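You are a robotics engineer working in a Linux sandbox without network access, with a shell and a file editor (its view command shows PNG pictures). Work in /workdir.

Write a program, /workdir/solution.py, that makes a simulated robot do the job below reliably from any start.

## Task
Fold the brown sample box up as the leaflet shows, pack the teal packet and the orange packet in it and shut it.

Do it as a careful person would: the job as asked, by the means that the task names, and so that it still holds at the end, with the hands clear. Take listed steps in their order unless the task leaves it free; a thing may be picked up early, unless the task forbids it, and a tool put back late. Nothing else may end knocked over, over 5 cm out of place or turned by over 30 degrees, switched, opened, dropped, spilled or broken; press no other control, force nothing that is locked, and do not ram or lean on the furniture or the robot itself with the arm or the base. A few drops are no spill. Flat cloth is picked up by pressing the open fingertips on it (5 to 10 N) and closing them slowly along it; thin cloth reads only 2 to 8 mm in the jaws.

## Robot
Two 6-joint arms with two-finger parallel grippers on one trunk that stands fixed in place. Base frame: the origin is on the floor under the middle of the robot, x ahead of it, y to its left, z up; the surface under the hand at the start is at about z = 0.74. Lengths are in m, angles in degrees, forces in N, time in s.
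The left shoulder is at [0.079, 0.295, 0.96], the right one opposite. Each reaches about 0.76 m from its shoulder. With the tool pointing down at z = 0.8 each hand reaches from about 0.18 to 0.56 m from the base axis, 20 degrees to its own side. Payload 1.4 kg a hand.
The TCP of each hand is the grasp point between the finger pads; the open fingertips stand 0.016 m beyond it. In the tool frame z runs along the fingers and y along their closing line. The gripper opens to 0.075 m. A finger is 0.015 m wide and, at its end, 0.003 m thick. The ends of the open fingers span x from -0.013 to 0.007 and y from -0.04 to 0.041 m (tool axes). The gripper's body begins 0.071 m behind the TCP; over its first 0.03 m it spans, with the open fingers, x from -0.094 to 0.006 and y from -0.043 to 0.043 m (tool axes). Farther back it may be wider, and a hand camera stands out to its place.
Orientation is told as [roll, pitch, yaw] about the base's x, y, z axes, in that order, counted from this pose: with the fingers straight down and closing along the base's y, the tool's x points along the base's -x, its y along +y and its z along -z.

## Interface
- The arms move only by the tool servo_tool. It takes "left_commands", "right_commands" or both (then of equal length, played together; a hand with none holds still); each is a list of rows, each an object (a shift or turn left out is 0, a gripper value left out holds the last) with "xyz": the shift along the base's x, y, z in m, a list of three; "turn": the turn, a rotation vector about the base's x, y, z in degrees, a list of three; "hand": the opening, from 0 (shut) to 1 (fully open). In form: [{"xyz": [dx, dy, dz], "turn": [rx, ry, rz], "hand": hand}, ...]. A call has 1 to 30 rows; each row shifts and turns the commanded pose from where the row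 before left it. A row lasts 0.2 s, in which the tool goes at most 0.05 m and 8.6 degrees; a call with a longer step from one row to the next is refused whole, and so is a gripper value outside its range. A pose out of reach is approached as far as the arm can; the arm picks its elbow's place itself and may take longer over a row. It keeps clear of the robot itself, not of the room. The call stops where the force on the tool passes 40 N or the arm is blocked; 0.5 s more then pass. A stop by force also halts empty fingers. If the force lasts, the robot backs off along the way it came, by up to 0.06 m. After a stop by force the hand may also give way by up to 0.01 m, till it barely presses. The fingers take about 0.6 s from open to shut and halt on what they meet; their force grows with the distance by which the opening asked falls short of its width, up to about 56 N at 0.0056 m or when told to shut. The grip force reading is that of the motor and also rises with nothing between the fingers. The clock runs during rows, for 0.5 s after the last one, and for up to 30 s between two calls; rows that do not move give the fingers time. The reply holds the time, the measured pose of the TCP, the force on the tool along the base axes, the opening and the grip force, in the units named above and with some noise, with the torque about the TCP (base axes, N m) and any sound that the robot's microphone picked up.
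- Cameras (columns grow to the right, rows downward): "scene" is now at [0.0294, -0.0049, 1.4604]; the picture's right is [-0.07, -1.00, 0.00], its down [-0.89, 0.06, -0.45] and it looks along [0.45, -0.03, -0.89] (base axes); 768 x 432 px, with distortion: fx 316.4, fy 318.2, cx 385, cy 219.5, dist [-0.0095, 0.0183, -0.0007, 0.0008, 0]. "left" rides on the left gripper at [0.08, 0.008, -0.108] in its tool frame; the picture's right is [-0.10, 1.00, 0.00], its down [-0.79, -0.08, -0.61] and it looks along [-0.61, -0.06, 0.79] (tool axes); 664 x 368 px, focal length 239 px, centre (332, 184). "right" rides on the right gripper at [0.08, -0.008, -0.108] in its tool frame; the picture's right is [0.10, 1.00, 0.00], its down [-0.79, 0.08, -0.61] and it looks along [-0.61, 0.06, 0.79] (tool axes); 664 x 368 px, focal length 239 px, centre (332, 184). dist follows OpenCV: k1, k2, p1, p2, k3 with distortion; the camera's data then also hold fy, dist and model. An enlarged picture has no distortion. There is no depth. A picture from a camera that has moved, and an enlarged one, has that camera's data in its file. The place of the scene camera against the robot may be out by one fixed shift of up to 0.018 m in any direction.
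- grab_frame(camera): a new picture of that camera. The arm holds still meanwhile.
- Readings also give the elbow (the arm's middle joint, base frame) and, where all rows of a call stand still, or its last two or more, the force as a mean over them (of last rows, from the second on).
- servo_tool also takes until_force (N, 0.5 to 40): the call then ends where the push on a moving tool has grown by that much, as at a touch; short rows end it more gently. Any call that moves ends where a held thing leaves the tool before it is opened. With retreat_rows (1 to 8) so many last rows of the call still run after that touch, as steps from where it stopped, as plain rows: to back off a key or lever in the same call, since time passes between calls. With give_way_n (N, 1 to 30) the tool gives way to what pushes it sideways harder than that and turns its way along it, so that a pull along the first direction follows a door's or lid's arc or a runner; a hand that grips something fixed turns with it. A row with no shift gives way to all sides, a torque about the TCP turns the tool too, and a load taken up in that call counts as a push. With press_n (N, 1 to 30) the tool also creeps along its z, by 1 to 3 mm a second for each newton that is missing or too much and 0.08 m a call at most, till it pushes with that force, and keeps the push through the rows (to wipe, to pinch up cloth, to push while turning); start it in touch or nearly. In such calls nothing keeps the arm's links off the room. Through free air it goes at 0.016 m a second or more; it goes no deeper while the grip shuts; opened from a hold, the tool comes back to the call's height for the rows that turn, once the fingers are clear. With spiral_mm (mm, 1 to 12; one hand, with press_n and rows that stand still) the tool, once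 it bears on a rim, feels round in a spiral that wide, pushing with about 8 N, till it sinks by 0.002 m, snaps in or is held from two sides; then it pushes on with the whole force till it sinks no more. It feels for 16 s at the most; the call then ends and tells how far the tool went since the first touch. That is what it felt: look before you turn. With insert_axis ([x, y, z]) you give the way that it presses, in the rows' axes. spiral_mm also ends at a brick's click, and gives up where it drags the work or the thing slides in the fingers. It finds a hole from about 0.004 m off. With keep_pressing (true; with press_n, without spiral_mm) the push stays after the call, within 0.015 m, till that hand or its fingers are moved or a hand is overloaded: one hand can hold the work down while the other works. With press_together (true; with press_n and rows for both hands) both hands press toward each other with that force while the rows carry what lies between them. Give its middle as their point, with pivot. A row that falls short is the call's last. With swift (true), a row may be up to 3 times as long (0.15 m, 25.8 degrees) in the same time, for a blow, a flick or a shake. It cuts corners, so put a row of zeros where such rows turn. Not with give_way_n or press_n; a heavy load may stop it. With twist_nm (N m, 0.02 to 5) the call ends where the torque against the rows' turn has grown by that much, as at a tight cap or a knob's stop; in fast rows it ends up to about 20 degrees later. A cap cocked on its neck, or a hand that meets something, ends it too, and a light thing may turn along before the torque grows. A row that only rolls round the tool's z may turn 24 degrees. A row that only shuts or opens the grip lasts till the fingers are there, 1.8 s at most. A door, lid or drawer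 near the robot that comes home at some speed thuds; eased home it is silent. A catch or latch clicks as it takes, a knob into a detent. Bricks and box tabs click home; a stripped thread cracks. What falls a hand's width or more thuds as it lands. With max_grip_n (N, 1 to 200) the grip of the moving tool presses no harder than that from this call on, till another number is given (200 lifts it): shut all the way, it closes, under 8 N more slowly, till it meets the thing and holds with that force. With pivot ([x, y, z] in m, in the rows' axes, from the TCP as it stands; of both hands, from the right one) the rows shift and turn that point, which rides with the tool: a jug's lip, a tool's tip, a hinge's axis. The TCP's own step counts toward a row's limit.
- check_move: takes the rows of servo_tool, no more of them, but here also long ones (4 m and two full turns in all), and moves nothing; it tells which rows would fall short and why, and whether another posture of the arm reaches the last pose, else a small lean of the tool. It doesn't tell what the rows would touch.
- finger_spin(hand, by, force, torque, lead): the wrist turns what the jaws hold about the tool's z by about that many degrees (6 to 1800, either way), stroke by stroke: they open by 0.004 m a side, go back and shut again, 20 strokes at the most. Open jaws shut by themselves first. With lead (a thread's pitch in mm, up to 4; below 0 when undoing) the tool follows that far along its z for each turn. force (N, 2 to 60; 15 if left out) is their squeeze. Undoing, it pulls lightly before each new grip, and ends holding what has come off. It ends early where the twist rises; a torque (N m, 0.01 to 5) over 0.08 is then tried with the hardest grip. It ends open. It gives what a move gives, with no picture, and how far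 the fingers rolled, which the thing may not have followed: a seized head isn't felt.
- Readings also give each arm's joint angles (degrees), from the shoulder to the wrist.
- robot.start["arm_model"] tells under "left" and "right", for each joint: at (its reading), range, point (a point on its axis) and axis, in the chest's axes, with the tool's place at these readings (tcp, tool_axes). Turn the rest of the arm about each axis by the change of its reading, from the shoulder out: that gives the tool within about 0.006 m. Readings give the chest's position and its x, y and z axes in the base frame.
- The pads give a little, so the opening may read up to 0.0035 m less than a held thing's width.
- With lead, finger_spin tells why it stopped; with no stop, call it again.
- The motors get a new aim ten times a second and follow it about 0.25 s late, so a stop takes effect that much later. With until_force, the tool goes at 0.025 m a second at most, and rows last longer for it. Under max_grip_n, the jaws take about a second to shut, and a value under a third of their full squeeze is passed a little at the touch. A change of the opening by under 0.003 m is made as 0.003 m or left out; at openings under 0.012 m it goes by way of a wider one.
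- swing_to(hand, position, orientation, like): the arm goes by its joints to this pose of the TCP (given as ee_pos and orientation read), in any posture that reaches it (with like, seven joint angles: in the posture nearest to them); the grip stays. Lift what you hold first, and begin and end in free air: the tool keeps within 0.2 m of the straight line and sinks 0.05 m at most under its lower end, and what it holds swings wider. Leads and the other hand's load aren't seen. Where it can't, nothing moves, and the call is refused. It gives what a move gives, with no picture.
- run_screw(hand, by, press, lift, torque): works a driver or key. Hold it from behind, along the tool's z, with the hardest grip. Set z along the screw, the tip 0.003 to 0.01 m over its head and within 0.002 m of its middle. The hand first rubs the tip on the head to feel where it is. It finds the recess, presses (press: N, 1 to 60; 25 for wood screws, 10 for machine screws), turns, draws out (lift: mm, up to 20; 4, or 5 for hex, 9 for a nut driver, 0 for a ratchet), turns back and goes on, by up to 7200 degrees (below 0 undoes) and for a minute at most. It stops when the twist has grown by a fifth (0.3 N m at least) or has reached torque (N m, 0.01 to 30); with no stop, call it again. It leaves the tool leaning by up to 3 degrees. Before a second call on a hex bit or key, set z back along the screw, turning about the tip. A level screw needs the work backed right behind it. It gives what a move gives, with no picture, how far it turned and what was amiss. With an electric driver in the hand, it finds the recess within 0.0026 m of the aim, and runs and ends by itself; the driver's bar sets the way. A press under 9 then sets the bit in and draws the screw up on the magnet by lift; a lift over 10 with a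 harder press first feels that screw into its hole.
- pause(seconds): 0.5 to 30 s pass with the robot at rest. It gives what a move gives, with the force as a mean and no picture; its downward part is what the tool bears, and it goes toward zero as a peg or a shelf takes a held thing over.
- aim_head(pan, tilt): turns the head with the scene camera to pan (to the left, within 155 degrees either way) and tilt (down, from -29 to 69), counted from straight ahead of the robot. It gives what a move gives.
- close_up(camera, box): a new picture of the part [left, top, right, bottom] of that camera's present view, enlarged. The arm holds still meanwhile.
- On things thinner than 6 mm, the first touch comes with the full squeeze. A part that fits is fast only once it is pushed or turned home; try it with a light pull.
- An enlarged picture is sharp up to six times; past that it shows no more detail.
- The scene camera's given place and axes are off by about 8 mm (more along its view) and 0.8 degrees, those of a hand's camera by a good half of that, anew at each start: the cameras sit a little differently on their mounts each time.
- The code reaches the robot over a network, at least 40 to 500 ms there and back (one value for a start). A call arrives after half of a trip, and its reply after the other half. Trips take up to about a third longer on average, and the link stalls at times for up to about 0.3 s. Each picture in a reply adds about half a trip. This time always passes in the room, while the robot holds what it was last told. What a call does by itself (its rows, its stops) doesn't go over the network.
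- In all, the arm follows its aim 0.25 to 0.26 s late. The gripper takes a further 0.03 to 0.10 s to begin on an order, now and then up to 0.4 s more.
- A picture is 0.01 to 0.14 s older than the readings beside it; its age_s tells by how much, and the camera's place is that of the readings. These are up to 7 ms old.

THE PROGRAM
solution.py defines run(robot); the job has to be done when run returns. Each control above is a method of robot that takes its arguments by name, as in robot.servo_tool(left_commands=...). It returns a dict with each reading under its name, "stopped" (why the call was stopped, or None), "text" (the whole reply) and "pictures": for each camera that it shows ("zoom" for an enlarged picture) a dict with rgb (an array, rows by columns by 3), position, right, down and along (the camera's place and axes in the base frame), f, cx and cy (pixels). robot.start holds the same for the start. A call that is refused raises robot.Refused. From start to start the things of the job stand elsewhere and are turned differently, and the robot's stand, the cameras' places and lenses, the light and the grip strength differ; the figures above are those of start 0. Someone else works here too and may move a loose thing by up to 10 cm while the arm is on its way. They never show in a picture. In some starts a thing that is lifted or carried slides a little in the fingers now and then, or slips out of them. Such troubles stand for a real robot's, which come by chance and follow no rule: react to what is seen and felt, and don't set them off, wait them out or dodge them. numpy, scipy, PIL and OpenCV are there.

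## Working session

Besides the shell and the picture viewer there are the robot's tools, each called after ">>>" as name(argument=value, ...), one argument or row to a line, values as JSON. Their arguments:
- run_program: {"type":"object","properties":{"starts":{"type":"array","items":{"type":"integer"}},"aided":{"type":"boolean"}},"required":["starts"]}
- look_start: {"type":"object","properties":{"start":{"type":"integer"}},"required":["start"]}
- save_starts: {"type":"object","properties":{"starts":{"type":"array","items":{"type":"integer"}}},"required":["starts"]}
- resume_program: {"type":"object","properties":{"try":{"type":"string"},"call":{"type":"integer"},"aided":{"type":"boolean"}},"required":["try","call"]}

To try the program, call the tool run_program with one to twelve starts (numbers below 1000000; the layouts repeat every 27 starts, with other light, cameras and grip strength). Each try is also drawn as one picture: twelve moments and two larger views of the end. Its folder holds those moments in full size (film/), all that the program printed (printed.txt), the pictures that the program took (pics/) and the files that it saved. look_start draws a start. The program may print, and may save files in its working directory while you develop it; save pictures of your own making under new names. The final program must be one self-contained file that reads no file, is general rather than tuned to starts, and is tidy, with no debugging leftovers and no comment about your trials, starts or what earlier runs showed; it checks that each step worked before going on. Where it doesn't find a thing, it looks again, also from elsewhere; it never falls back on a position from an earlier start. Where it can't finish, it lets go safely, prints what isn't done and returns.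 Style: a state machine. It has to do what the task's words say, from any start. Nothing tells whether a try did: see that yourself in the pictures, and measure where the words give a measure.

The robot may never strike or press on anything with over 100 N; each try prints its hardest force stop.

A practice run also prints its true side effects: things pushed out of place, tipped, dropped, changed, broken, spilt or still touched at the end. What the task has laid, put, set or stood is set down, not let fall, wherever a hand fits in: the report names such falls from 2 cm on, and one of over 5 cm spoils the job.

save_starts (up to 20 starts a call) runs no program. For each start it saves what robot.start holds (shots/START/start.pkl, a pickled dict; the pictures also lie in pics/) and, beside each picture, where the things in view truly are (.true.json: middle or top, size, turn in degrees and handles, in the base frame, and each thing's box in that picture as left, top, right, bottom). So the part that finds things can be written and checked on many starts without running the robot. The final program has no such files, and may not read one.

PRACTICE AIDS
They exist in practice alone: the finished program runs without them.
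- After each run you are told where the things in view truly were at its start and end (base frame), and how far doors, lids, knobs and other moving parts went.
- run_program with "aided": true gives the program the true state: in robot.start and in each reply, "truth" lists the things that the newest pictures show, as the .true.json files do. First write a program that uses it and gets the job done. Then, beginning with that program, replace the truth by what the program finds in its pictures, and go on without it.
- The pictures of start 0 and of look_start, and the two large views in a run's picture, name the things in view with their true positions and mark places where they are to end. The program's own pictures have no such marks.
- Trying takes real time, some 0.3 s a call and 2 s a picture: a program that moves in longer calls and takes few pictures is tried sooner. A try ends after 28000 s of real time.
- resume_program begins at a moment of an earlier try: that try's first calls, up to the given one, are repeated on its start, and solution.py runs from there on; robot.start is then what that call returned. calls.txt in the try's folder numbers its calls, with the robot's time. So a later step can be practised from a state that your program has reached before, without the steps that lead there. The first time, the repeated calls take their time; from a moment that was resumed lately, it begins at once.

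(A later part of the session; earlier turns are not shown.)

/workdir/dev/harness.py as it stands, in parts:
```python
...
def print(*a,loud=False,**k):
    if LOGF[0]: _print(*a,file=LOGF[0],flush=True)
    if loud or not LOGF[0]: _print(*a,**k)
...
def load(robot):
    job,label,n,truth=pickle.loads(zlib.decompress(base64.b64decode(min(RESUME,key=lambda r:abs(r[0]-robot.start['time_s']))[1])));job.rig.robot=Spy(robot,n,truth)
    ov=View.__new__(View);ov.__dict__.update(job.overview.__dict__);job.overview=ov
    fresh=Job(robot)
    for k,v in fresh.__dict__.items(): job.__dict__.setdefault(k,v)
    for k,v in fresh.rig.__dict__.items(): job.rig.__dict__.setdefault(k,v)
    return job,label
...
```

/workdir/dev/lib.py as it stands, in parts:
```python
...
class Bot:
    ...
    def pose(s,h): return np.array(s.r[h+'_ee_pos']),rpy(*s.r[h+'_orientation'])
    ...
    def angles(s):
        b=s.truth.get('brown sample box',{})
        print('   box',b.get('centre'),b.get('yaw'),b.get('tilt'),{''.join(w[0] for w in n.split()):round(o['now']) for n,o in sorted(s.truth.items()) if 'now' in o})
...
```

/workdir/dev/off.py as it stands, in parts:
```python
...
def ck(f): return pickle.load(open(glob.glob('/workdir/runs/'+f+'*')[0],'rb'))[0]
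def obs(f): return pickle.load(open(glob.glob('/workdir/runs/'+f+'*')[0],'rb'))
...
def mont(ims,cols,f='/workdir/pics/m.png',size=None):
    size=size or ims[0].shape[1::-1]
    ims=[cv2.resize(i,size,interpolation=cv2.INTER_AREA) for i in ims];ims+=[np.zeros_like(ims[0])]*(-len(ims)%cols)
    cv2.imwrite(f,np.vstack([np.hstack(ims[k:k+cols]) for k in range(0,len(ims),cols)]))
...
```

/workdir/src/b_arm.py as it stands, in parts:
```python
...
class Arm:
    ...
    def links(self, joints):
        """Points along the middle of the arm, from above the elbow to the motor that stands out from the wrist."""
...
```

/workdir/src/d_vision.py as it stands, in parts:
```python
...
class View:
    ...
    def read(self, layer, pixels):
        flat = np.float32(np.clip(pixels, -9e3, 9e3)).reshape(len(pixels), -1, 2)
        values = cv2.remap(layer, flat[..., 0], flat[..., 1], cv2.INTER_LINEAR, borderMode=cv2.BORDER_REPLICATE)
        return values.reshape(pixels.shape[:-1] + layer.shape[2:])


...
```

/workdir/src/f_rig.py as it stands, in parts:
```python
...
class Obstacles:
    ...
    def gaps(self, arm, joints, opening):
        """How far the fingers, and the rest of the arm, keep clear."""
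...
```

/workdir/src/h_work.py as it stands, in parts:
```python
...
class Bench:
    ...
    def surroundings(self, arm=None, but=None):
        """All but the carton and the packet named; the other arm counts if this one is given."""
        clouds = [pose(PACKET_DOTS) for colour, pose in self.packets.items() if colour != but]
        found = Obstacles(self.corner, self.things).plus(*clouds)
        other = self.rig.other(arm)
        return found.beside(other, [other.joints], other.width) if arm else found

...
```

View /workdir/runs/073_start1/film.png

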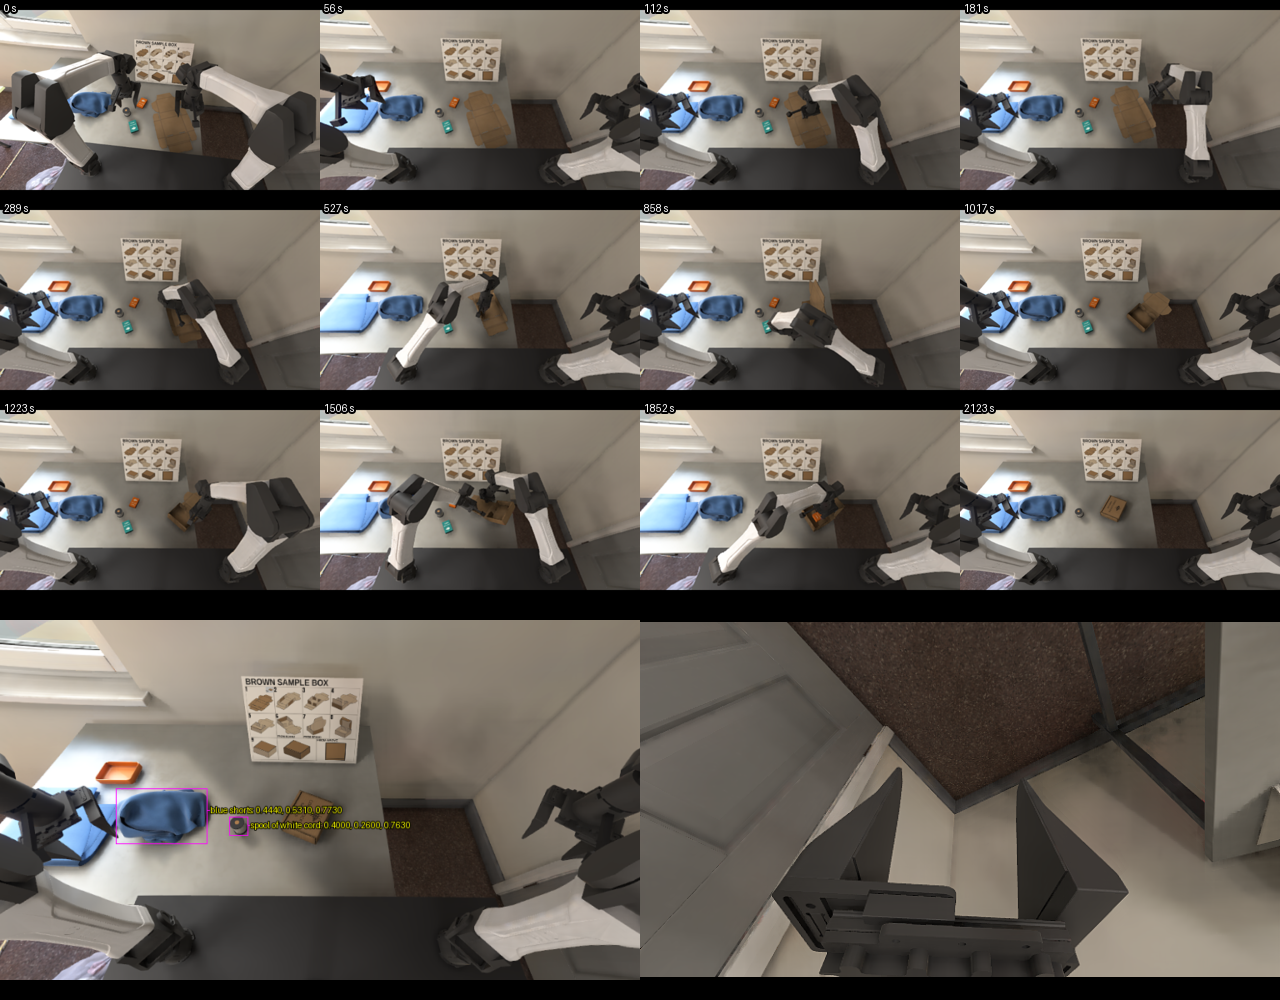

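```bash
cd /workdir; ls runs/073_start1 | grep -v -e '^ck_' -e '^obs_'; ls runs/073_start1/film; for s in 1 5 7 4 2 3 14; do echo "--- $s"; tail -n 8 runs/073_start$s/log.txt | cut -c1-200; done; du -sh runs; df -h . | tail -1
```

```text
cal.pkl
calls.txt
film
film.png
log.txt
pics
printed.txt
solution.py
00_0s.png
01_56s.png
02_112s.png
03_181s.png
04_289s.png
05_527s.png
06_858s.png
07_1017s.png
08_1223s.png
09_1506s.png
10_1852s.png
11_2123s.png
--- 1
 [1023] insist [13.  3. -7.] lead 20 (432,36) yaw 156.5 b=84 l=58 fl=126 w+=102 w-=99
   ?? settle right left 4.7mm 1.0deg [-0.1 -0.2  0.2  1.1 -0.1 -0.3]
 [1040] look m=0.64/380 moved 18,4 err 3.4 2.2 0.6 l=90/92 l[1,1,0] r[1,3,1]
=== 1040 t=2100 real=2545 finish (434,34) yaw 156.9 b=87 l=92 fl=88 w+=102 w-=99
 [1043] held 3 (434,34) yaw 156.9 b=87 l=92 fl=88 w+=102 w-=99
 [1046] look m=0.64/527 moved 0,0 err 3.4 2.3 0.4 l=90/92 l[0,1,3] r[0,0,1]
=== 1048 t=2123 real=2561 end (434,34) yaw 157.0 b=87 l=92 fl=88 w+=102 w-=99
END 1048 real=2561 survey calibrate first_sidex3 second_side square_sidex2 turn_earx4 raise_front lock_front recover lock_front recover lock_front raise_back raise_wingx2 square_wing lay_flat square_w
--- 5
=== 984 t=1887 real=2253 press_home (349,-64) yaw -152.7 b=87 l=87 fl=91 w+=103 w-=98
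 [989] look m=0.60/226 moved 0,0 err 6.2 7.1 1.3 b=91/87 w-=101/98 l[,2,-2,-2]
 [999] look m=0.62/227 moved 0,0 err 6.0 7.0 1.3 l=88/92 w-=101/98 l[,0,,0,-1]
=== 999 t=1910 real=2270 finish (349,-64) yaw -152.7 b=87 l=92 fl=88 w+=102 w-=98
 [1002] held 3 (349,-64) yaw -152.7 b=87 l=92 fl=88 w+=102 w-=98
 [1005] look m=0.65/450 moved 0,0 err 5.9 7.1 1.1 l=88/92 w-=101/98 l[,1,-2,-1] r[,2,-1,,0]
=== 1007 t=1934 real=2285 end (349,-64) yaw -153.0 b=87 l=92 fl=88 w+=102 w-=98
END 1007 real=2285 survey calibrate first_sidex2 second_side square_sidex2 turn_earx4 raise_front lock_front recover lock_front recover lock_front recover lock_front raise_back raise_wingx2 square_win
--- 7
 [928] look m=0.55/226 moved 0,0 err 8.8 -8.4 -0.9 b=91/87 l[,3,-2,-3]
   ?? settle left left 5.1mm 0.9deg [ 0.1  0.  -0.8 -0.1 -0.  -0. ]
 [938] look m=0.59/229 moved 0,0 err 8.8 -8.4 -1.0 l=89/92 l[-1,-1,,0]
=== 938 t=1640 real=2045 finish (367,-82) yaw -158.4 b=87 l=92 fl=87 w+=97 w-=103
 [941] held 3 (367,-82) yaw -158.4 b=87 l=92 fl=87 w+=97 w-=103
 [944] look m=0.67/475 moved 0,0 err 8.7 -8.3 -1.2 l=89/92 l[,1,,1,-2] r[,2,-2,,1]
=== 946 t=1664 real=2063 end (367,-82) yaw -158.4 b=87 l=92 fl=87 w+=97 w-=103
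END 946 real=2063 survey calibrate first_sidex2 second_side square_sidex2 turn_earx4 raise_front lock_front recover lock_front raise_back raise_wingx2 square_wing lay_flat bend_flap bend_lid packx2 dr
--- 4
 [1191] look m=0.62/234 moved 0,0 err -2.5 -11.1 -1.6 w-=103/98 l[,2,,0,-1]
   ?? settle left left 2.9mm 0.8deg [-0.1 -0.1 -0.2 -0.4 -0.2  0.4]
 [1201] look m=0.61/246 moved 0,0 err -2.6 -11.1 -1.6 l=89/92 w-=103/98 l[0,1,1]
=== 1201 t=2360 real=2830 finish (361,-82) yaw -153.9 b=87 l=92 fl=87 w+=102 w-=98
 [1204] held 3 (361,-82) yaw -153.9 b=87 l=92 fl=87 w+=102 w-=98
 [1207] look m=0.61/479 moved 0,0 err -2.6 -11.2 -1.8 l=89/92 w-=103/98 l[0,2,2] r[,0,-2,,2]
=== 1209 t=2388 real=2848 end (361,-82) yaw -153.8 b=87 l=92 fl=87 w+=102 w-=98
END 1209 real=2848 survey calibrate first_sidex3 turn_round square_side turn_round first_side square_side turn_earx5 raise_front lock_front recover square_sidex2 lock_front recover lock_front raise_ba
--- 2
 [1171] look m=0.69/207 moved 0,0 err -3.0 4.7 0.6 t=82/86 i=98/93 l=87/92 w+=104/99 r[,0,,0,-1]
=== 1171 t=2401 real=2772 press_home (414,-96) yaw -167.9 b=87 l=92 fl=87 w+=99 w-=103
 [1176] look m=0.69/203 moved 0,0 err -3.1 4.7 0.6 t=82/86 i=98/93 l=87/92 w+=104/99 r[,0,,0,-3]
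 [1183] look m=0.69/205 moved 0,0 err -3.3 4.8 0.6 t=82/86 i=98/93 l=87/92 w+=104/99 r[,1,-1,-1]
=== 1183 t=2416 real=2787 press_home (414,-96) yaw -167.9 b=87 l=92 fl=87 w+=99 w-=103
Not done: press home
=== 1185 t=2426 real=2791 end (414,-96) yaw -167.9 b=87 l=92 fl=87 w+=99 w-=103
END 1185 real=2791 survey calibrate first_sidex2 second_side square_sidex2 turn_earx4 raise_front lock_front recover lock_front raise_back raise_wingx2 square_wing lay_flat bend_flap recoverx3 bend_fl
--- 3
=== 912 t=1637 real=2135 press_home (383,-97) yaw -156.4 b=87 l=86 fl=92 w+=101 w-=102
 [917] look m=0.58/237 moved 0,0 err -8.6 -0.9 0.1 b=91/87 l[,5,-2,-1] r[-1,,2,-1]
 [927] look m=0.60/257 moved 0,0 err -8.7 -1.0 0.2 l=88/92 l[-1,,0,-1] r[0,0,0]
=== 927 t=1657 real=2152 finish (383,-97) yaw -156.4 b=87 l=92 fl=87 w+=101 w-=102
 [930] held 3 (383,-97) yaw -156.4 b=87 l=92 fl=87 w+=101 w-=102
 [933] look m=0.64/491 moved 0,0 err -8.7 -1.1 0.1 l=88/92 l[,2,,0,-1] r[,2,-1,,2]
=== 935 t=1678 real=2167 end (383,-97) yaw -156.4 b=87 l=92 fl=87 w+=101 w-=102
END 935 real=2167 survey calibrate first_sidex2 second_side square_sidex2 turn_earx4 recover turn_ear raise_front lock_front raise_back raise_wingx2 square_wing lay_flat bend_flap bend_lid packx2 shut
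--- 14
 [1267] look m=0.65/256 moved 0,0 err -9.2 -2.4 -0.2 l=89/92 l[,0,-1,,0]
=== 1267 t=2092 real=2539 press_home (451,-15) yaw 154.4 b=87 l=92 fl=87 w+=102 w-=100
 [1272] look m=0.66/254 moved 0,0 err -9.2 -2.4 -0.2 l[,1,-1,,0]
 [1282] look m=0.65/257 moved 0,0 err -9.2 -2.5 -0.2 l=89/92 l[,0,-1,-1]
=== 1282 t=2104 real=2550 press_home (451,-15) yaw 154.4 b=87 l=92 fl=87 w+=102 w-=100
Not done: press home
=== 1284 t=2113 real=2555 end (451,-15) yaw 154.0 b=87 l=92 fl=87 w+=102 w-=100
END 1284 real=2555 survey calibrate first_sidex4 second_side square_sidex2 turn_earx5 recover turn_ear raise_front lock_front recover lock_front recover lock_front raise_back raise_wingx2 square_wing 
7.8G	runs
/dev/vda        252G  9.2G   72G  12% /
```

```bash
cd /workdir && for s in 1 5 7 2 3; do echo "--- $s"; awk '/=== .* lock_front/{p=1} /=== .* raise_back/{p=0} p' runs/073_start$s/log.txt | grep -v -e insist -e ' look ' -e pinch -e 'carry to' -e '    [lr] err' | cut -c1-150; done
```

```text
--- 1
=== 393 t=868 real=1094 lock_front (379,-143) yaw -165.3 s+=86 fe+=89 be+=90 s-=86 fe-=86 be-=90 f=50
   ?? settle right left 2.8mm 0.5deg [ 0.1  0.1  0.2  0.1 -0.  -0. ]
   !! 452 servo_tool ['stopped in row 3 (left hand): the held thing left the tool; the comman']
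   !! 454 servo_tool ['stopped in row 2 (left hand): the held thing left the tool; the comman']
 [461] squeezed 0.0095 0.0088 55.9 [90.5, 73.6, 106.6]
   !! 462 servo_tool ['stopped in row 1 (left hand): the held thing left the tool; the comman']
TROUBLE [463] lock_front: a move was cut short (stopped in row 1 (left hand): the held thing left the tool; the commanded pose is now the measured one
lock_front: a move was cut short (stopped in row 1 (left hand): the held thing left the tool; the commanded pose is now the measured one)
=== 463 t=995 real=1258 recover (371,-147) yaw -135.5 be+=90 be-=90
=== 479 t=1031 real=1294 lock_front (371,-147) yaw -135.5 be+=90 be-=90
   !! 497 servo_tool ['heard: click, click']
   !! 503 servo_tool ['stopped in row 2 (left hand): the held thing left the tool; the comman']
TROUBLE [504] lock_front: a move was cut short (stopped in row 2 (left hand): the held thing left the tool; the commanded pose is now the measured one
lock_front: a move was cut short (stopped in row 2 (left hand): the held thing left the tool; the commanded pose is now the measured one)
=== 504 t=1081 real=1356 recover (372,-149) yaw -135.1 be+=90 be-=90
=== 520 t=1119 real=1398 lock_front (373,-150) yaw -135.0 be+=90 be-=90
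 [544] squeezed 0.0095 0.0096 5.3 [90.5, 82.4, 98.1]
--- 5
=== 391 t=790 real=938 lock_front (377,-149) yaw -165.7 s+=85 fe+=88 be+=88 s-=86 fe-=88 be-=92 f=49
   !! 450 servo_tool ['stopped in row 1 (left hand): the held thing left the tool; the comman']
 [454] squeezed 0.0095 0.0201 29.2 [90.5, 87.5, 73.2]
TROUBLE [454] lock_front: the inner wall did not fold down []
lock_front: the inner wall did not fold down
=== 454 t=921 real=1127 recover (376,-157) yaw -136.2 s+=90 fe+=90 be+=88 s-=90 fe-=90 be-=92 f=90 t=88 i=73
=== 469 t=956 real=1163 lock_front (385,-168) yaw -136.3 be+=88 be-=92
   !! 502 servo_tool ['stopped in row 2 (left hand): the held thing left the tool; the comman']
TROUBLE [503] lock_front: a move was cut short (stopped in row 2 (left hand): the held thing left the tool; the commanded pose is now the measured one
lock_front: a move was cut short (stopped in row 2 (left hand): the held thing left the tool; the commanded pose is now the measured one)
=== 503 t=1013 real=1235 recover (387,-169) yaw -135.8 be+=88 be-=92
=== 518 t=1047 real=1269 lock_front (385,-167) yaw -135.7 s+=87 fe+=87 be+=88 s-=87 fe-=88 be-=91 f=53 t=54 i=63
   !! 548 servo_tool ['stopped in row 2 (left hand): the held thing left the tool; the comman']
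TROUBLE [549] lock_front: a move was cut short (stopped in row 2 (left hand): the held thing left the tool; the commanded pose is now the measured one
lock_front: a move was cut short (stopped in row 2 (left hand): the held thing left the tool; the commanded pose is now the measured one)
=== 549 t=1101 real=1335 recover (387,-170) yaw -135.0 be+=88 be-=91
=== 564 t=1134 real=1369 lock_front (387,-169) yaw -135.0 be+=88 be-=91
   !! 588 servo_tool ['heard: click, click']
 [589] squeezed 0.0095 0.0102 1.4 [90.0, 80.9, 98.3]
--- 7
=== 368 t=708 real=896 lock_front (457,-198) yaw -163.8 s+=86 fe+=89 be+=90 s-=86 fe-=91 be-=94 f=44
   ?? settle right left 5.8mm 0.6deg [-0.1  0.3 -1.   0.1 -0.1  0.1]
   !! 433 servo_tool ['stopped in row 2 (left hand): the held thing left the tool; the comman']
   !! 438 servo_tool ['stopped in row 2 (left hand): the held thing left the tool; the comman']
TROUBLE [439] lock_front: a move was cut short (stopped in row 2 (left hand): the held thing left the tool; the commanded pose is now the measured one
lock_front: a move was cut short (stopped in row 2 (left hand): the held thing left the tool; the commanded pose is now the measured one)
=== 439 t=817 real=1055 recover (421,-163) yaw 165.7 be+=90 be-=94
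=== 453 t=843 real=1082 lock_front (421,-162) yaw 165.7 be+=90 be-=94
   !! 475 servo_tool ['heard: click, click']
 [482] squeezed 0.0095 0.0105 2.2 [90.5, 81.8, 97.4]
--- 2
=== 342 t=828 real=1003 lock_front (465,-246) yaw -179.9 s+=86 fe+=89 be+=89 s-=86 fe-=91 be-=80 f=49
   ?? settle left left 7.6mm 1.0deg [-0.1 -0.2 -0.6 -0.1 -0.1 -0. ]
   !! 427 servo_tool ['stopped in row 1 (left hand): the held thing left the tool; the comman']
   !! 431 pause ['heard: click, click']
 [431] squeezed 0.0095 0.0129 0.1 [89.5, 81.1, 97.9]
   !! 432 servo_tool ['stopped in row 1 (left hand): the held thing left the tool; the comman']
TROUBLE [433] lock_front: a move was cut short (stopped in row 1 (left hand): the held thing left the tool; the commanded pose is now the measured one
lock_front: a move was cut short (stopped in row 1 (left hand): the held thing left the tool; the commanded pose is now the measured one)
=== 433 t=983 real=1189 recover (469,-214) yaw 148.8 be+=89 be-=80
=== 449 t=1020 real=1225 lock_front (469,-214) yaw 148.9 be+=89 be-=80
   ?? settle left left 2.7mm 0.3deg [ 0.1  0.4 -0.3  0.2 -0.   0.1]
 [480] squeezed 0.0095 0.0092 21.8 [90.5, 83.6, 96.9]
--- 3
=== 372 t=734 real=938 lock_front (440,-113) yaw -163.3 s+=85 fe+=89 be+=90 s-=86 fe-=86 be-=94 f=49
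   ?? settle right left 4.0mm 0.4deg [ 0.1 -0.4 -0.1  0.1 -0.1  0. ]
   ?? settle left left 2.5mm 0.4deg [-0.  -0.   0.3  0.   0.1 -0. ]
 [443] squeezed 0.0095 0.011 12.5 [89.7, 70.7, 106.5]
 [454] squeezed 0.013 0.0133 0.0 [89.6, 77.7, 101.2]
 [456] squeezed 0.0095 0.0093 2.9 [89.7, 78.6, 101.7]
 [458] squeezed 0.0 0.0087 33.1 [89.7, 78.6, 101.8]
   !! 462 servo_tool ['heard: click, click']
 [463] squeezed 0.013 0.0128 0.1 [89.5, 81.3, 97.7]
```

```bash
cd /workdir && for s in 4 11 14; do echo "--- $s"; awk '/=== .* lock_front/{p=1} /=== .* raise_back/{p=0} p' runs/073_start$s/log.txt | grep -v -e insist -e ' look ' -e pinch -e 'carry to' -e '    [lr] err' -e '^lock_front' | cut -c1-130; done; echo; awk '/=== 453/{p=1} /=== .* raise_back/{p=0} p' runs/073_start7/log.txt | cut -c1-150; awk '/=== 391/{p=1} /=== 469/{p=0} p' runs/073_start5/log.txt | tail -12| cut -c1-170
```

```text
--- 4
=== 439 t=884 real=1115 lock_front (383,-107) yaw -161.6 s+=86 fe+=89 be+=89 s-=86 fe-=89 be-=91 f=49
 [506] squeezed 0.0095 0.0095 0.0 [98.3, 7.0, 4.7]
 [517] squeezed 0.013 0.0125 0.1 [56.7, 2.7, 1.4]
 [519] squeezed 0.0095 0.0091 0.0 [56.7, 2.7, 1.4]
 [521] squeezed 0.0 0.0 46.4 [56.7, 2.7, 1.4]
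 [525] squeezed 0.013 0.0129 0.1 [50.4, 2.7, 1.4]
 [527] squeezed 0.0095 0.0099 0.0 [50.1, 2.7, 1.4]
 [529] squeezed 0.0 0.0 34.6 [50.0, 2.7, 1.4]
 [533] squeezed 0.013 0.0129 0.0 [41.7, 2.6, 1.3]
 [535] squeezed 0.0095 0.0099 0.0 [41.6, 2.6, 1.3]
 [537] squeezed 0.0 0.0 29.6 [41.5, 2.6, 1.3]
TROUBLE [537] lock_front: the tabs did not click home ['press_tabs']
=== 537 t=1070 real=1341 recover (482,-188) yaw -142.7 s+=70 fe+=90 be+=89 s-=70 fe-=90 be-=91 f=42 t=3
=== 553 t=1112 real=1377 square_side (482,-187) yaw -142.3 s+=70 fe+=90 be+=89 s-=70 fe-=90 be-=91 f=46 t=3
 [589] held 60 (419,-120) yaw 166.0 tilt 13 s+=92 fe+=90 be+=89 s-=70 fe-=90 be-=91 f=47 t=3
=== 596 t=1254 real=1556 square_side (403,-122) yaw 166.7 s+=86 fe+=90 be+=89 s-=70 fe-=90 be-=91 f=47 t=3
   ?? settle right left 5.0mm 0.9deg [-0.1  0.  -0.8 -0.1  0.2  0.1]
 [616] held 60 (403,-110) yaw 167.4 tilt 2 s+=86 fe+=90 be+=89 s-=92 fe-=90 be-=91 f=47 t=3
=== 623 t=1351 real=1679 lock_front (402,-111) yaw 167.1 s+=86 fe+=90 be+=89 s-=87 fe-=90 be-=91 f=47 t=3
   !! 665 servo_tool ['stopped in row 1 (left hand): the held thing left the tool; the comman']
 [670] squeezed 0.0095 0.0095 7.6 [90.5, 77.6, 102.7]
   !! 671 servo_tool ['heard: click, click', 'stopped in row 1 (left hand): the held thing left the tool; the comman']
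TROUBLE [672] lock_front: a move was cut short (stopped in row 1 (left hand): the held thing left the tool; the commanded pose is 
=== 672 t=1421 real=1777 recover (402,-111) yaw 166.6 be+=89 be-=91
=== 686 t=1450 real=1807 lock_front (403,-111) yaw 166.7 be+=89 be-=91
   ?? settle left left 3.3mm 0.4deg [-0.1 -0.1 -0.2 -0.1 -0.1 -0.1]
 [713] squeezed 0.0095 0.0095 4.4 [90.5, 81.9, 98.5]
--- 11
=== 378 t=710 real=896 lock_front (415,-114) yaw -154.6 s+=86 fe+=88 be+=90 s-=86 fe-=92 be-=89 f=50
 [452] squeezed 0.0095 0.01 0.1 [90.7, 10.3, 5.9]
 [463] squeezed 0.013 0.013 0.0 [52.1, 4.7, 1.4]
 [465] squeezed 0.0095 0.0099 0.1 [52.1, 4.7, 1.4]
 [467] squeezed 0.0 0.0 34.2 [52.1, 4.7, 1.4]
 [472] squeezed 0.013 0.013 0.0 [52.1, 4.7, 1.4]
 [474] squeezed 0.0095 0.01 0.1 [52.1, 4.7, 1.4]
 [476] squeezed 0.0 0.0 32.6 [52.1, 4.7, 1.4]
 [481] squeezed 0.013 0.013 0.1 [44.5, 4.7, 1.3]
 [483] squeezed 0.0095 0.01 0.1 [44.5, 4.7, 1.3]
 [485] squeezed 0.0 0.0 33.0 [44.5, 4.7, 1.3]
TROUBLE [485] lock_front: the tabs did not click home ['press_tabs']
=== 485 t=872 real=1104 recover (526,-198) yaw -147.4 s+=86 fe+=88 be+=89 s-=85 fe-=92 be-=88 f=44 t=5
=== 500 t=905 real=1133 lock_front (526,-198) yaw -147.4 s+=86 fe+=88 be+=89 s-=85 fe-=92 be-=88 f=44 t=5
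   !! 556 servo_tool ['stopped in row 2 (left hand): the held thing left the tool; the comman']
   !! 562 pause ['heard: click, click']
 [562] squeezed 0.0095 0.0097 2.4 [90.2, 79.7, 100.8]
   !! 563 servo_tool ['stopped in row 1 (left hand): the held thing left the tool; the comman']
TROUBLE [564] lock_front: a move was cut short (stopped in row 1 (left hand): the held thing left the tool; the commanded pose is 
=== 564 t=1004 real=1278 recover (434,-120) yaw -135.2 be+=89 be-=88
=== 578 t=1034 real=1307 lock_front (451,-137) yaw -135.7 be+=89 be-=88
   ?? settle right left 7.4mm 1.0deg [-0.2 -0.1  1.4 -0.3 -0.1 -0.1]
 [630] squeezed 0.0095 0.0099 4.2 [90.0, 81.7, 98.4]
   !! 632 servo_tool ['stopped in row 4 (left hand): the held thing left the tool; the comman']
TROUBLE [633] lock_front: a move was cut short (stopped in row 4 (left hand): the held thing left the tool; the commanded pose is 
=== 633 t=1110 real=1402 recover (441,-126) yaw -134.6 be+=89 be-=88
=== 646 t=1137 real=1427 lock_front (441,-126) yaw -134.6 be+=89 be-=88
 [677] squeezed 0.0095 0.0126 3.5 [89.5, 83.2, 95.9]
--- 14
=== 418 t=814 real=1017 lock_front (431,-109) yaw -163.8 s+=84 fe+=88 be+=90 s-=85 fe-=89 be-=94 f=49
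   !! 479 servo_tool ['stopped in row 2 (left hand): the held thing left the tool; the comman']
 [486] squeezed 0.0095 0.0103 8.3 [89.8, 70.4, 107.8]
   !! 494 servo_tool ['stopped in row 1 (left hand): the held thing left the tool; the comman']
TROUBLE [495] lock_front: a move was cut short (stopped in row 1 (left hand): the held thing left the tool; the commanded pose is 
=== 495 t=947 real=1214 recover (442,-130) yaw -134.5 be+=90 be-=94
=== 510 t=982 real=1250 lock_front (442,-131) yaw -134.6 be+=90 be-=94
   !! 535 servo_tool ['heard: click, click']
 [536] squeezed 0.0095 0.0097 3.0 [90.4, 79.5, 100.9]
   !! 537 servo_tool ['stopped in row 3 (left hand): the held thing left the tool; the comman']
TROUBLE [538] lock_front: a move was cut short (stopped in row 3 (left hand): the held thing left the tool; the commanded pose is 
=== 538 t=1030 real=1309 recover (442,-131) yaw -134.6 be+=90 be-=94
=== 554 t=1063 real=1340 lock_front (443,-131) yaw -134.6 be+=90 be-=94
   ?? settle right left 3.9mm 0.6deg [-0.   0.2  0.4  0.1  0.1 -0. ]
 [585] squeezed 0.0095 0.0092 23.3 [90.5, 81.1, 99.4]

=== 453 t=843 real=1082 lock_front (421,-162) yaw 165.7 be+=90 be-=94
 [458] look m=0.55/537 moved 0,0 err 5.8 -7.3 -1.2 be-=90/94 t=82/78 l[,1,,3,-1] r[1,0,1]
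 [474] insist [-0. -1. -1.] lead 9 (421,-162) yaw 165.7 be+=90 be-=94
   !! 475 servo_tool ['heard: click, click']
 [476] insist [ 1.  1. -2.] lead 0 (421,-163) yaw 166.0 be+=90 be-=94
 [478] insist [-1. -3. -1.] lead 0 (421,-163) yaw 166.0 be+=90 be-=94
 [480] insist [-0. -4.  1.] lead 0 (421,-163) yaw 166.0 be+=90 be-=94
 [482] squeezed 0.0095 0.0105 2.2 [90.5, 81.8, 97.4]
 [489] look m=0.57/559 moved 1,0 err 6.0 -6.8 -1.2 be-=90/94 l[,0,-1,,1] r[,0,,2,-1]
 [415] look m=0.48/424 moved 0,0 err 6.2 9.6 1.5 s+=89/85 l[,3,-2,-2] r[0,0,0]
 [443] insist [0. 1. 1.] lead 27 (376,-156) yaw -136.3 s+=90 fe+=89 be+=88 s-=90 fe-=89 be-=92 f=86 t=90 i=35
 [447] insist [3. 1. 3.] lead 14 (376,-156) yaw -136.3 s+=90 fe+=90 be+=88 s-=90 fe-=90 be-=92 f=89 t=97 i=37
   !! 450 servo_tool ['stopped in row 1 (left hand): the held thing left the tool; the comman']
 [452] insist [3. 2. 0.] lead 24 (376,-156) yaw -136.2 s+=90 fe+=90 be+=88 s-=90 fe-=90 be-=92 f=90 t=98 i=54
 [454] squeezed 0.0095 0.0201 29.2 [90.5, 87.5, 73.2]
TROUBLE [454] lock_front: the inner wall did not fold down []
     l err [-2.2 -2.2 22.4] [-0.7  0.7  0.2] w 0.0201 F [1.1, 0.5, 10.3]
     r err [ 1.4 -0.2 11.5] [ 0.3 -0.3  0.1] w 0.0 F [-8.2, -1.4, 7.3]
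lock_front: the inner wall did not fold down
=== 454 t=921 real=1127 recover (376,-157) yaw -136.2 s+=90 fe+=90 be+=88 s-=90 fe-=90 be-=92 f=90 t=88 i=73
 [469] look m=0.48/766 moved 0,0 err 7.2 9.4 1.2 fe+=93/90 fe-=95/90 f=96/90 t=94/70 i=95/106 l[,0,-2,-1] r[,2,-1,-1]
```

```bash
cd /workdir && awk '/=== 378/{p=1} /\[463\]/{p=0} p' runs/073_start11/log.txt | tail -14| cut -c1-170; echo; awk '/=== 439/{p=1} /\[517\]/{p=0} p' runs/073_start4/log.txt | tail -10| cut -c1-170; echo;  awk '/=== 372/{p=1} /\[454\]/{p=0} p' runs/073_start3/log.txt | tail -10| cut -c1-170; ls runs/073_start11/pics | awk -F_ '$1>400 && $1<470' | grep png | tr '\n' ' '; cat dev/off.py | head -60
```

```text
=== 378 t=710 real=896 lock_front (415,-114) yaw -154.6 s+=86 fe+=88 be+=90 s-=86 fe-=92 be-=89 f=50
 [378] carry to [ 0.42  -0.121] -135
 [378] pinch right side+ (23, 0, 0, 1)
 [384] look m=0.47/380 moved 0,0 err -9.7 -1.7 -0.7 r[1,1,0]
 [401] look m=0.47/391 moved 1,0 err -9.3 -1.6 -0.4 r[-1,,2,,0]
 [408] look m=0.46/436 moved 0,0 err -9.4 -1.5 -0.5 l[,2,-3,,0] r[-2,,2,,2]
 [446] insist [ 1. -2.  3.] lead 25 (457,-147) yaw -133.4 s+=86 fe+=111 be+=89 s-=85 fe-=110 be-=88 f=92 t=17 i=9
 [448] insist [ 2. -8.  2.] lead 0 (457,-147) yaw -133.4 s+=85 fe+=98 be+=89 s-=85 fe-=97 be-=88 f=91 t=11 i=6
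 [450] insist [ 1. -6.  2.] lead 0 (457,-147) yaw -133.4 s+=85 fe+=93 be+=89 s-=85 fe-=93 be-=88 f=91 t=10 i=6
 [452] squeezed 0.0095 0.01 0.1 [90.7, 10.3, 5.9]
 [458] look m=0.42/205 moved 99,8 err -8.5 -0.9 -1.0 s+=90/85 s-=90/85 f=90/53 t=82/5 i=98/1 l[,3,,0,-2] r[0,2,1]

 [439] carry to [ 0.38  -0.122] -135
 [439] pinch right side+ (23, 0, 0, 1)
 [445] look m=0.53/349 moved 0,0 err -5.0 -11.1 -2.1 r[,1,,0,-1]
 [459] look m=0.47/379 moved 3,0 err -4.6 -11.2 -2.0 r[0,2,0]
 [466] look m=0.47/460 moved 0,0 err -5.1 -11.2 -2.2 l[,2,-3,-1] r[0,2,2]
 [500] insist [0. 2. 4.] lead 11 (411,-130) yaw -130.5 tilt 5 s+=61 fe+=126 be+=89 s-=61 fe-=126 be-=91 f=103 t=7 i=4 b=5
 [502] insist [ 0. -5. -0.] lead 0 (411,-130) yaw -130.5 s+=62 fe+=115 be+=89 s-=62 fe-=116 be-=91 f=100 t=7 i=4
 [504] insist [-0. -2.  5.] lead 0 (411,-130) yaw -130.5 s+=62 fe+=109 be+=89 s-=63 fe-=110 be-=91 f=98 t=6 i=4
 [506] squeezed 0.0095 0.0095 0.0 [98.3, 7.0, 4.7]
 [513] look m=0.34/235 moved 91,7 err -7.1 -11.2 -2.7 s+=90/69 s-=90/70 f=90/63 t=82/3 i=98/1 l[,3,-3,-7] r[-3,-1,-2]

 [378] look m=0.53/376 moved 0,0 err -10.1 -0.0 -0.2 r[0,0,0]
 [389] look m=0.53/391 moved 4,0 err -10.2 1.0 -0.0 r[,0,,1,-1]
 [395] look m=0.52/446 moved 1,0 err -10.4 1.3 -0.1 l[,6,-1,,0] r[-3,,1,,0]
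   ?? settle right left 4.0mm 0.4deg [ 0.1 -0.4 -0.1  0.1 -0.1  0. ]
   ?? settle left left 2.5mm 0.4deg [-0.  -0.   0.3  0.   0.1 -0. ]
 [435] insist [-2. -2.  3.] lead 15 (423,-110) yaw -134.5 tilt 4 s+=91 fe+=90 be+=90 s-=91 fe-=90 be-=93 f=87 t=94 i=31 b=-4 l=7
 [437] insist [-4. -7. -3.] lead 0 (424,-110) yaw -134.6 tilt 1 s+=91 fe+=90 be+=90 s-=91 fe-=90 be-=93 f=88 t=92 i=42 b=-3 l=2 fl=2
 [440] insist [-4. -6.  2.] lead 6 (421,-110) yaw -135.0 tilt 1 s+=91 fe+=90 be+=90 s-=91 fe-=90 be-=93 f=88 t=92 i=44
 [443] squeezed 0.0095 0.011 12.5 [89.7, 70.7, 106.5]
 [449] look m=0.58/239 moved 6,1 err -9.4 -0.6 0.1 t=82/70 i=98/108 l[-1,-2,-3] r[-2,-1,-2]
401_zoom.png 402_left.png 403_right.png 418_zoom.png 419_left.png 420_right.png 425_zoom.png 426_left.png 427_right.png 442_zoom.png 443_left.png 444_right.png 449_zoom.png 450_left.png 451_right.png """offline: whole program + harness, with checkpoints"""
import glob,pickle,sys,json,time
for f in sorted(glob.glob('/workdir/src/*.py')): exec(compile(open(f).read(),f,'exec'))
MAXT=3;RESUME=GOTO=STOP=None
exec(compile(open('/workdir/dev/harness.py').read(),'harness','exec'))
st0=pickle.load(open('/workdir/shots/0/start.pkl','rb'));L,Rt=Arm('left',st0),Arm('right',st0)
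def ck(f): return pickle.load(open(glob.glob('/workdir/runs/'+f+'*')[0],'rb'))[0]
def obs(f): return pickle.load(open(glob.glob('/workdir/runs/'+f+'*')[0],'rb'))
def draw(carton,view,col=(0,255,0),im=None,k=1):
    if im is None: im=cv2.resize(view.rgb[...,::-1].copy(),None,fx=k,fy=k)
    o=Outline(carton,view)
    for p,n,t,a,b,fr in zip(o.pixels,o.normal,o.tangent,o.inner,o.outer,o.free):
        for d in {a,b}:
            q=(p+n*d+.5)*k-.5
            cv2.line(im,tuple(np.int32((q-t*1.5)*16)),tuple(np.int32((q+t*1.5)*16)),col if fr else (255,255,0),1,cv2.LINE_AA,4)
    return im
def mont(ims,cols,f='/workdir/pics/m.png',size=None):
    size=size or ims[0].shape[1::-1]
    ims=[cv2.resize(i,size,interpolation=cv2.INTER_AREA) for i in ims];ims+=[np.zeros_like(ims[0])]*(-len(ims)%cols)
    cv2.imwrite(f,np.vstack([np.hstack(ims[k:k+cols]) for k in range(0,len(ims),cols)]))
def posed(arm,pose,w=PINCHED):
    a=Arm(arm.name,st0);a.joints=a.wanted=a.joints_for(pose);a.pose=pose;a.width=a.opening=w;return a
def bodies(arm,pose,w=PINCHED): return np.vstack(arm.bodies(arm.joints_for(pose),w))
def fmt(r): return '   --    ' if r[0] is None else f'{r[1]:5.2f} '+str(r[0].choice).replace(' ','')
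def cyl(x,y,r=.028,h=.055): return np.array([[x+r*np.cos(a),y+r*np.sin(a),TABLE+z] for a in np.arange(0,6.28,.5) for z in(.01,.03,h)])
def fix(views):
    for v in views:
        v.play=np.zeros((6,6))
        if v.arm:
            a=v.arm;a.__dict__.setdefault('drift',np.zeros(6));a.joints=v.joints;a.pose=a.pose_of(a.joints);v.play=a.play_of(v.position)
    return views
```

```bash
cd /workdir && cat > dev/gp.py <<'E'
exec(open('/workdir/dev/off.py').read())
for f in sorted(glob.glob('/workdir/runs/'+sys.argv[1]+'/ck_*')):
    if any(w in f for w in('press_home','finish','_end')):
        job,label,n,truth=pickle.load(open(f,'rb'));c=job.carton
        print(f[-36:],'meas b %.1f l %.1f gape %.1f'%(c.angles['back'],c.angles['lid'],c.gape),'true',truth['back wall']['now'],truth['lid']['now'],truth['lid flap']['now'],'gape %.1f'%(180-truth['back wall']['now']-truth['lid']['now']))
E
python3 dev/gp.py '073_*' | awk '{k=substr($1,1,12); c[k]++; if(c[k]<5) print}'; awk '/=== .* bend_flap/{p=1} /=== .* bend_lid/{p=0} p' runs/073_start2/log.txt | cut -c1-170 | head -40
```

```text
r/runs/073_start1/ck_1040_finish.pkl meas b 88.1 l 90.2 gape 1.6 true 87.3 91.8 87.8 gape 0.9
kdir/runs/073_start1/ck_1048_end.pkl meas b 87.9 l 90.1 gape 2.0 true 87.3 91.8 87.8 gape 0.9
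s/073_start14/ck_1115_press_home.pkl meas b 87.8 l 86.7 gape 5.5 true 86.9 86.6 91.4 gape 6.5
s/073_start14/ck_1128_press_home.pkl meas b 87.7 l 88.8 gape 3.4 true 87.4 91.8 87.7 gape 0.8
s/073_start14/ck_1142_press_home.pkl meas b 87.4 l 89.0 gape 3.6 true 87.4 91.8 87.7 gape 0.8
s/073_start14/ck_1153_press_home.pkl meas b 87.4 l 89.0 gape 3.6 true 87.4 91.9 87.6 gape 0.7
dir/runs/073_start14/ck_1284_end.pkl meas b 87.4 l 89.2 gape 3.4 true 87.4 92.2 87.3 gape 0.4
ns/073_start2/ck_1022_press_home.pkl meas b 91.2 l 85.8 gape 3.0 true 87.2 89.9 89.2 gape 2.9
ns/073_start2/ck_1037_press_home.pkl meas b 90.2 l 87.2 gape 2.6 true 87.4 92.0 87.5 gape 0.6
ns/073_start2/ck_1052_press_home.pkl meas b 90.0 l 87.4 gape 2.6 true 87.4 92.3 87.3 gape 0.3
ns/073_start2/ck_1066_press_home.pkl meas b 90.0 l 87.2 gape 2.7 true 87.4 92.3 87.3 gape 0.3
kdir/runs/073_start2/ck_1185_end.pkl meas b 90.0 l 87.3 gape 2.7 true 87.4 92.3 86.9 gape 0.3
r/runs/073_start3/ck_0927_finish.pkl meas b 90.8 l 88.0 gape 1.2 true 87.4 92.3 87.3 gape 0.3
kdir/runs/073_start3/ck_0935_end.pkl meas b 90.5 l 88.3 gape 1.2 true 87.4 92.3 87.3 gape 0.3
r/runs/073_start4/ck_1201_finish.pkl meas b 89.9 l 88.7 gape 1.4 true 87.4 92.2 87.3 gape 0.4
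kdir/runs/073_start4/ck_1209_end.pkl meas b 89.7 l 88.9 gape 1.4 true 87.4 92.2 87.3 gape 0.4
r/runs/073_start5/ck_0999_finish.pkl meas b 90.8 l 88.2 gape 1.0 true 87.4 92.0 87.6 gape 0.6
=== 693 t=1540 real=1869 bend_flap (383,-177) yaw -73.8 b=35 w+=103 w-=103
 [693] carry to [ 0.38  -0.163] -45
 [693] pinch right side+ (23, 0, 0, 1)
 [697] look m=0.51/511 moved 0,0 err -2.2 5.3 0.2 be-=90/84 i=98/94 l[,2,-1,,2] r[,2,-1,,0]
 [712] look m=0.52/498 moved 11,4 err -2.9 5.9 0.6 be-=90/84 i=98/94 l[-1,-2,,0] r[-1,,1,-1]
 [712] pinch left flap (22, -5, 45, -1)
 [717] look m=0.50/399 moved 6,6 err -3.0 5.8 0.1 be-=90/85 i=98/94 l[-1,-2,,3] r[1,1,0]
   ?? settle left left 9.6mm 1.2deg [-0.   1.3 -0.6  0.6  0.   0. ]
   !! 724 servo_tool ['stopped in row 1 (left hand): the force on the tool passed its limit a']
TROUBLE [725] bend_flap: a move was cut short (stopped in row 1 (left hand): the force on the tool passed its limit at 40 N (the readings are from after the stop); the co
     l err [15.4 -6.2 28.4] [-2.1 -5.2  0.2] w 0.0342 F [-4.4, 1.9, -1.6]
     r err [ 0.6 -0.2  2.3] [-0.7 -1.3 -0.4] w 0.075 F [1.0, 0.0, -1.8]
bend_flap: a move was cut short (stopped in row 1 (left hand): the force on the tool passed its limit at 40 N (the readings are from after the stop); the commanded pose i
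=== 725 t=1595 real=1924 recover (390,-185) yaw -55.1 b=36 w+=103 w-=103
   !! 727 servo_tool ['stopped in row 5 (left hand): the force on the tool passed its limit a']
TROUBLE [728] recover: a move was cut short (stopped in row 5 (left hand): the force on the tool passed its limit at 40 N (the readings are from after the stop); the comm
     l err [ 1.  -0.4  0.9] [-0.1 -0.4  0. ] w 0.0342 F [3.7, -1.0, 0.1]
     r err [-0.3 -0.3  2.4] [-0.5 -1.4 -0.4] w 0.075 F [1.4, -1.0, -0.6]
recover: a move was cut short (stopped in row 5 (left hand): the force on the tool passed its limit at 40 N (the readings are from after the stop); the commanded pose is 
=== 728 t=1600 real=1928 recover (389,-183) yaw -53.0 b=38 w+=103 w-=103
   !! 730 servo_tool ['stopped in row 7 (left hand): the force on the tool passed its limit a']
TROUBLE [731] recover: a move was cut short (stopped in row 7 (left hand): the force on the tool passed its limit at 40 N (the readings are from after the stop); the comm
     l err [ 0.2 -0.3 -0.7] [0.1 0.3 0. ] w 0.0342 F [4.7, -0.4, 2.0]
     r err [-0.2  0.1  2.6] [-0.5 -1.2 -0.3] w 0.075 F [-0.6, 0.1, -1.9]
recover: a move was cut short (stopped in row 7 (left hand): the force on the tool passed its limit at 40 N (the readings are from after the stop); the commanded pose is 
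=== 731 t=1606 real=1934 recover (389,-183) yaw -53.0 b=38 w+=103 w-=103
 [742] look m=0.52/677 moved 0,0 err -2.6 6.1 0.3 be-=90/84 i=98/94 l[-1,-1,,2] r[,1,-3,,2]
=== 742 t=1631 real=1962 bend_flap (389,-183) yaw -53.0 b=38 w+=103 w-=103
 [742] pinch left flap (22, -5, 45, -1)
 [746] look m=0.53/568 moved 0,0 err -2.9 6.1 0.5 be-=90/84 i=98/94 l[-2,-4,,4] r[0,0,0]
 [763] look m=0.56/705 moved 3,0 err -2.5 6.2 0.5 be-=90/84 i=98/94 fl=52/54 l[-1,,1,-3] r[,1,-3,,2]
```

```bash
cd /workdir && sed -n 716,736p runs/073_start2/calls.txt | cut -c1-220; cat > dev/q.py <<'E'
exec(open('/workdir/dev/off.py').read())
for n in ('0725','0728','0731'):
    j=ck('073_start2/ck_'+n);a=j.left
    print(n,a.joints.round(1),a.pose.p,a.pose.R[:,2],a.pose.R[:,0],'gaps',j.surroundings(a).gaps(a,a.joints,a.width))
    print(a.links(a.joints).round(3)[[2,3,8,10,12]])
print(j.corner,{k:v.p for k,v in j.packets.items()})
views,e,_,_,t,_=obs('073_start2/obs_0717')
mont([v.rgb[...,::-1] for v in views],3,size=(640,360))
E
python3 dev/q.py
```

```text
716 1580.9 s grab_frame
717 1581.5 s grab_frame
718 1586.3 s servo_tool
719 1587.4 s servo_tool
720 1588.6 s servo_tool
721 1590.0 s servo_tool
722 1591.1 s servo_tool
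723 1592.9 s servo_tool
724 1594.2 s servo_tool
725 1595.4 s servo_tool
726 1596.6 s servo_tool
727 1599.0 s servo_tool
728 1600.2 s servo_tool
729 1601.3 s servo_tool
730 1604.8 s servo_tool
731 1606.0 s servo_tool
732 1613.6 s servo_tool
733 1615.1 s servo_tool
734 1616.3 s servo_tool
735 1616.7 s grab_frame
736 1617.7 s close_up
0725 [-22.3  78.5  25.2  44.8 -54.8  -1.8] [ 0.544 -0.038  0.834] [-0.029 -0.841 -0.54 ] [-0.834  0.318 -0.451] gaps [0.044 0.047]
[[0.319 0.195 1.009]
 [0.352 0.182 1.052]
 [0.553 0.101 1.009]
 [0.585 0.088 0.943]
 [0.646 0.063 0.978]]
0728 [-19.5  73.6  24.4  63.6 -56.1   2.4] [0.516 0.003 0.873] [-0.117 -0.809 -0.575] [-0.895  0.337 -0.292] gaps [0.087 0.06 ]
[[0.32  0.211 1.03 ]
 [0.349 0.201 1.076]
 [0.557 0.129 1.053]
 [0.575 0.123 0.982]
 [0.643 0.099 1.001]]
0731 [-14.8  62.9  22.   71.  -58.1   2.2] [0.525 0.041 0.981] [-0.01  -0.847 -0.531] [-0.888  0.252 -0.384] gaps [0.159 0.07 ]
[[0.309 0.237 1.076]
 [0.329 0.232 1.128]
 [0.541 0.178 1.156]
 [0.566 0.171 1.086]
 [0.633 0.154 1.112]]
(np.float64(0.29874965002878706), np.float64(-0.3230171699549862)) {'teal': array([0.406, 0.051, 0.749]), 'orange': array([0.573, 0.004, 0.749])}
```

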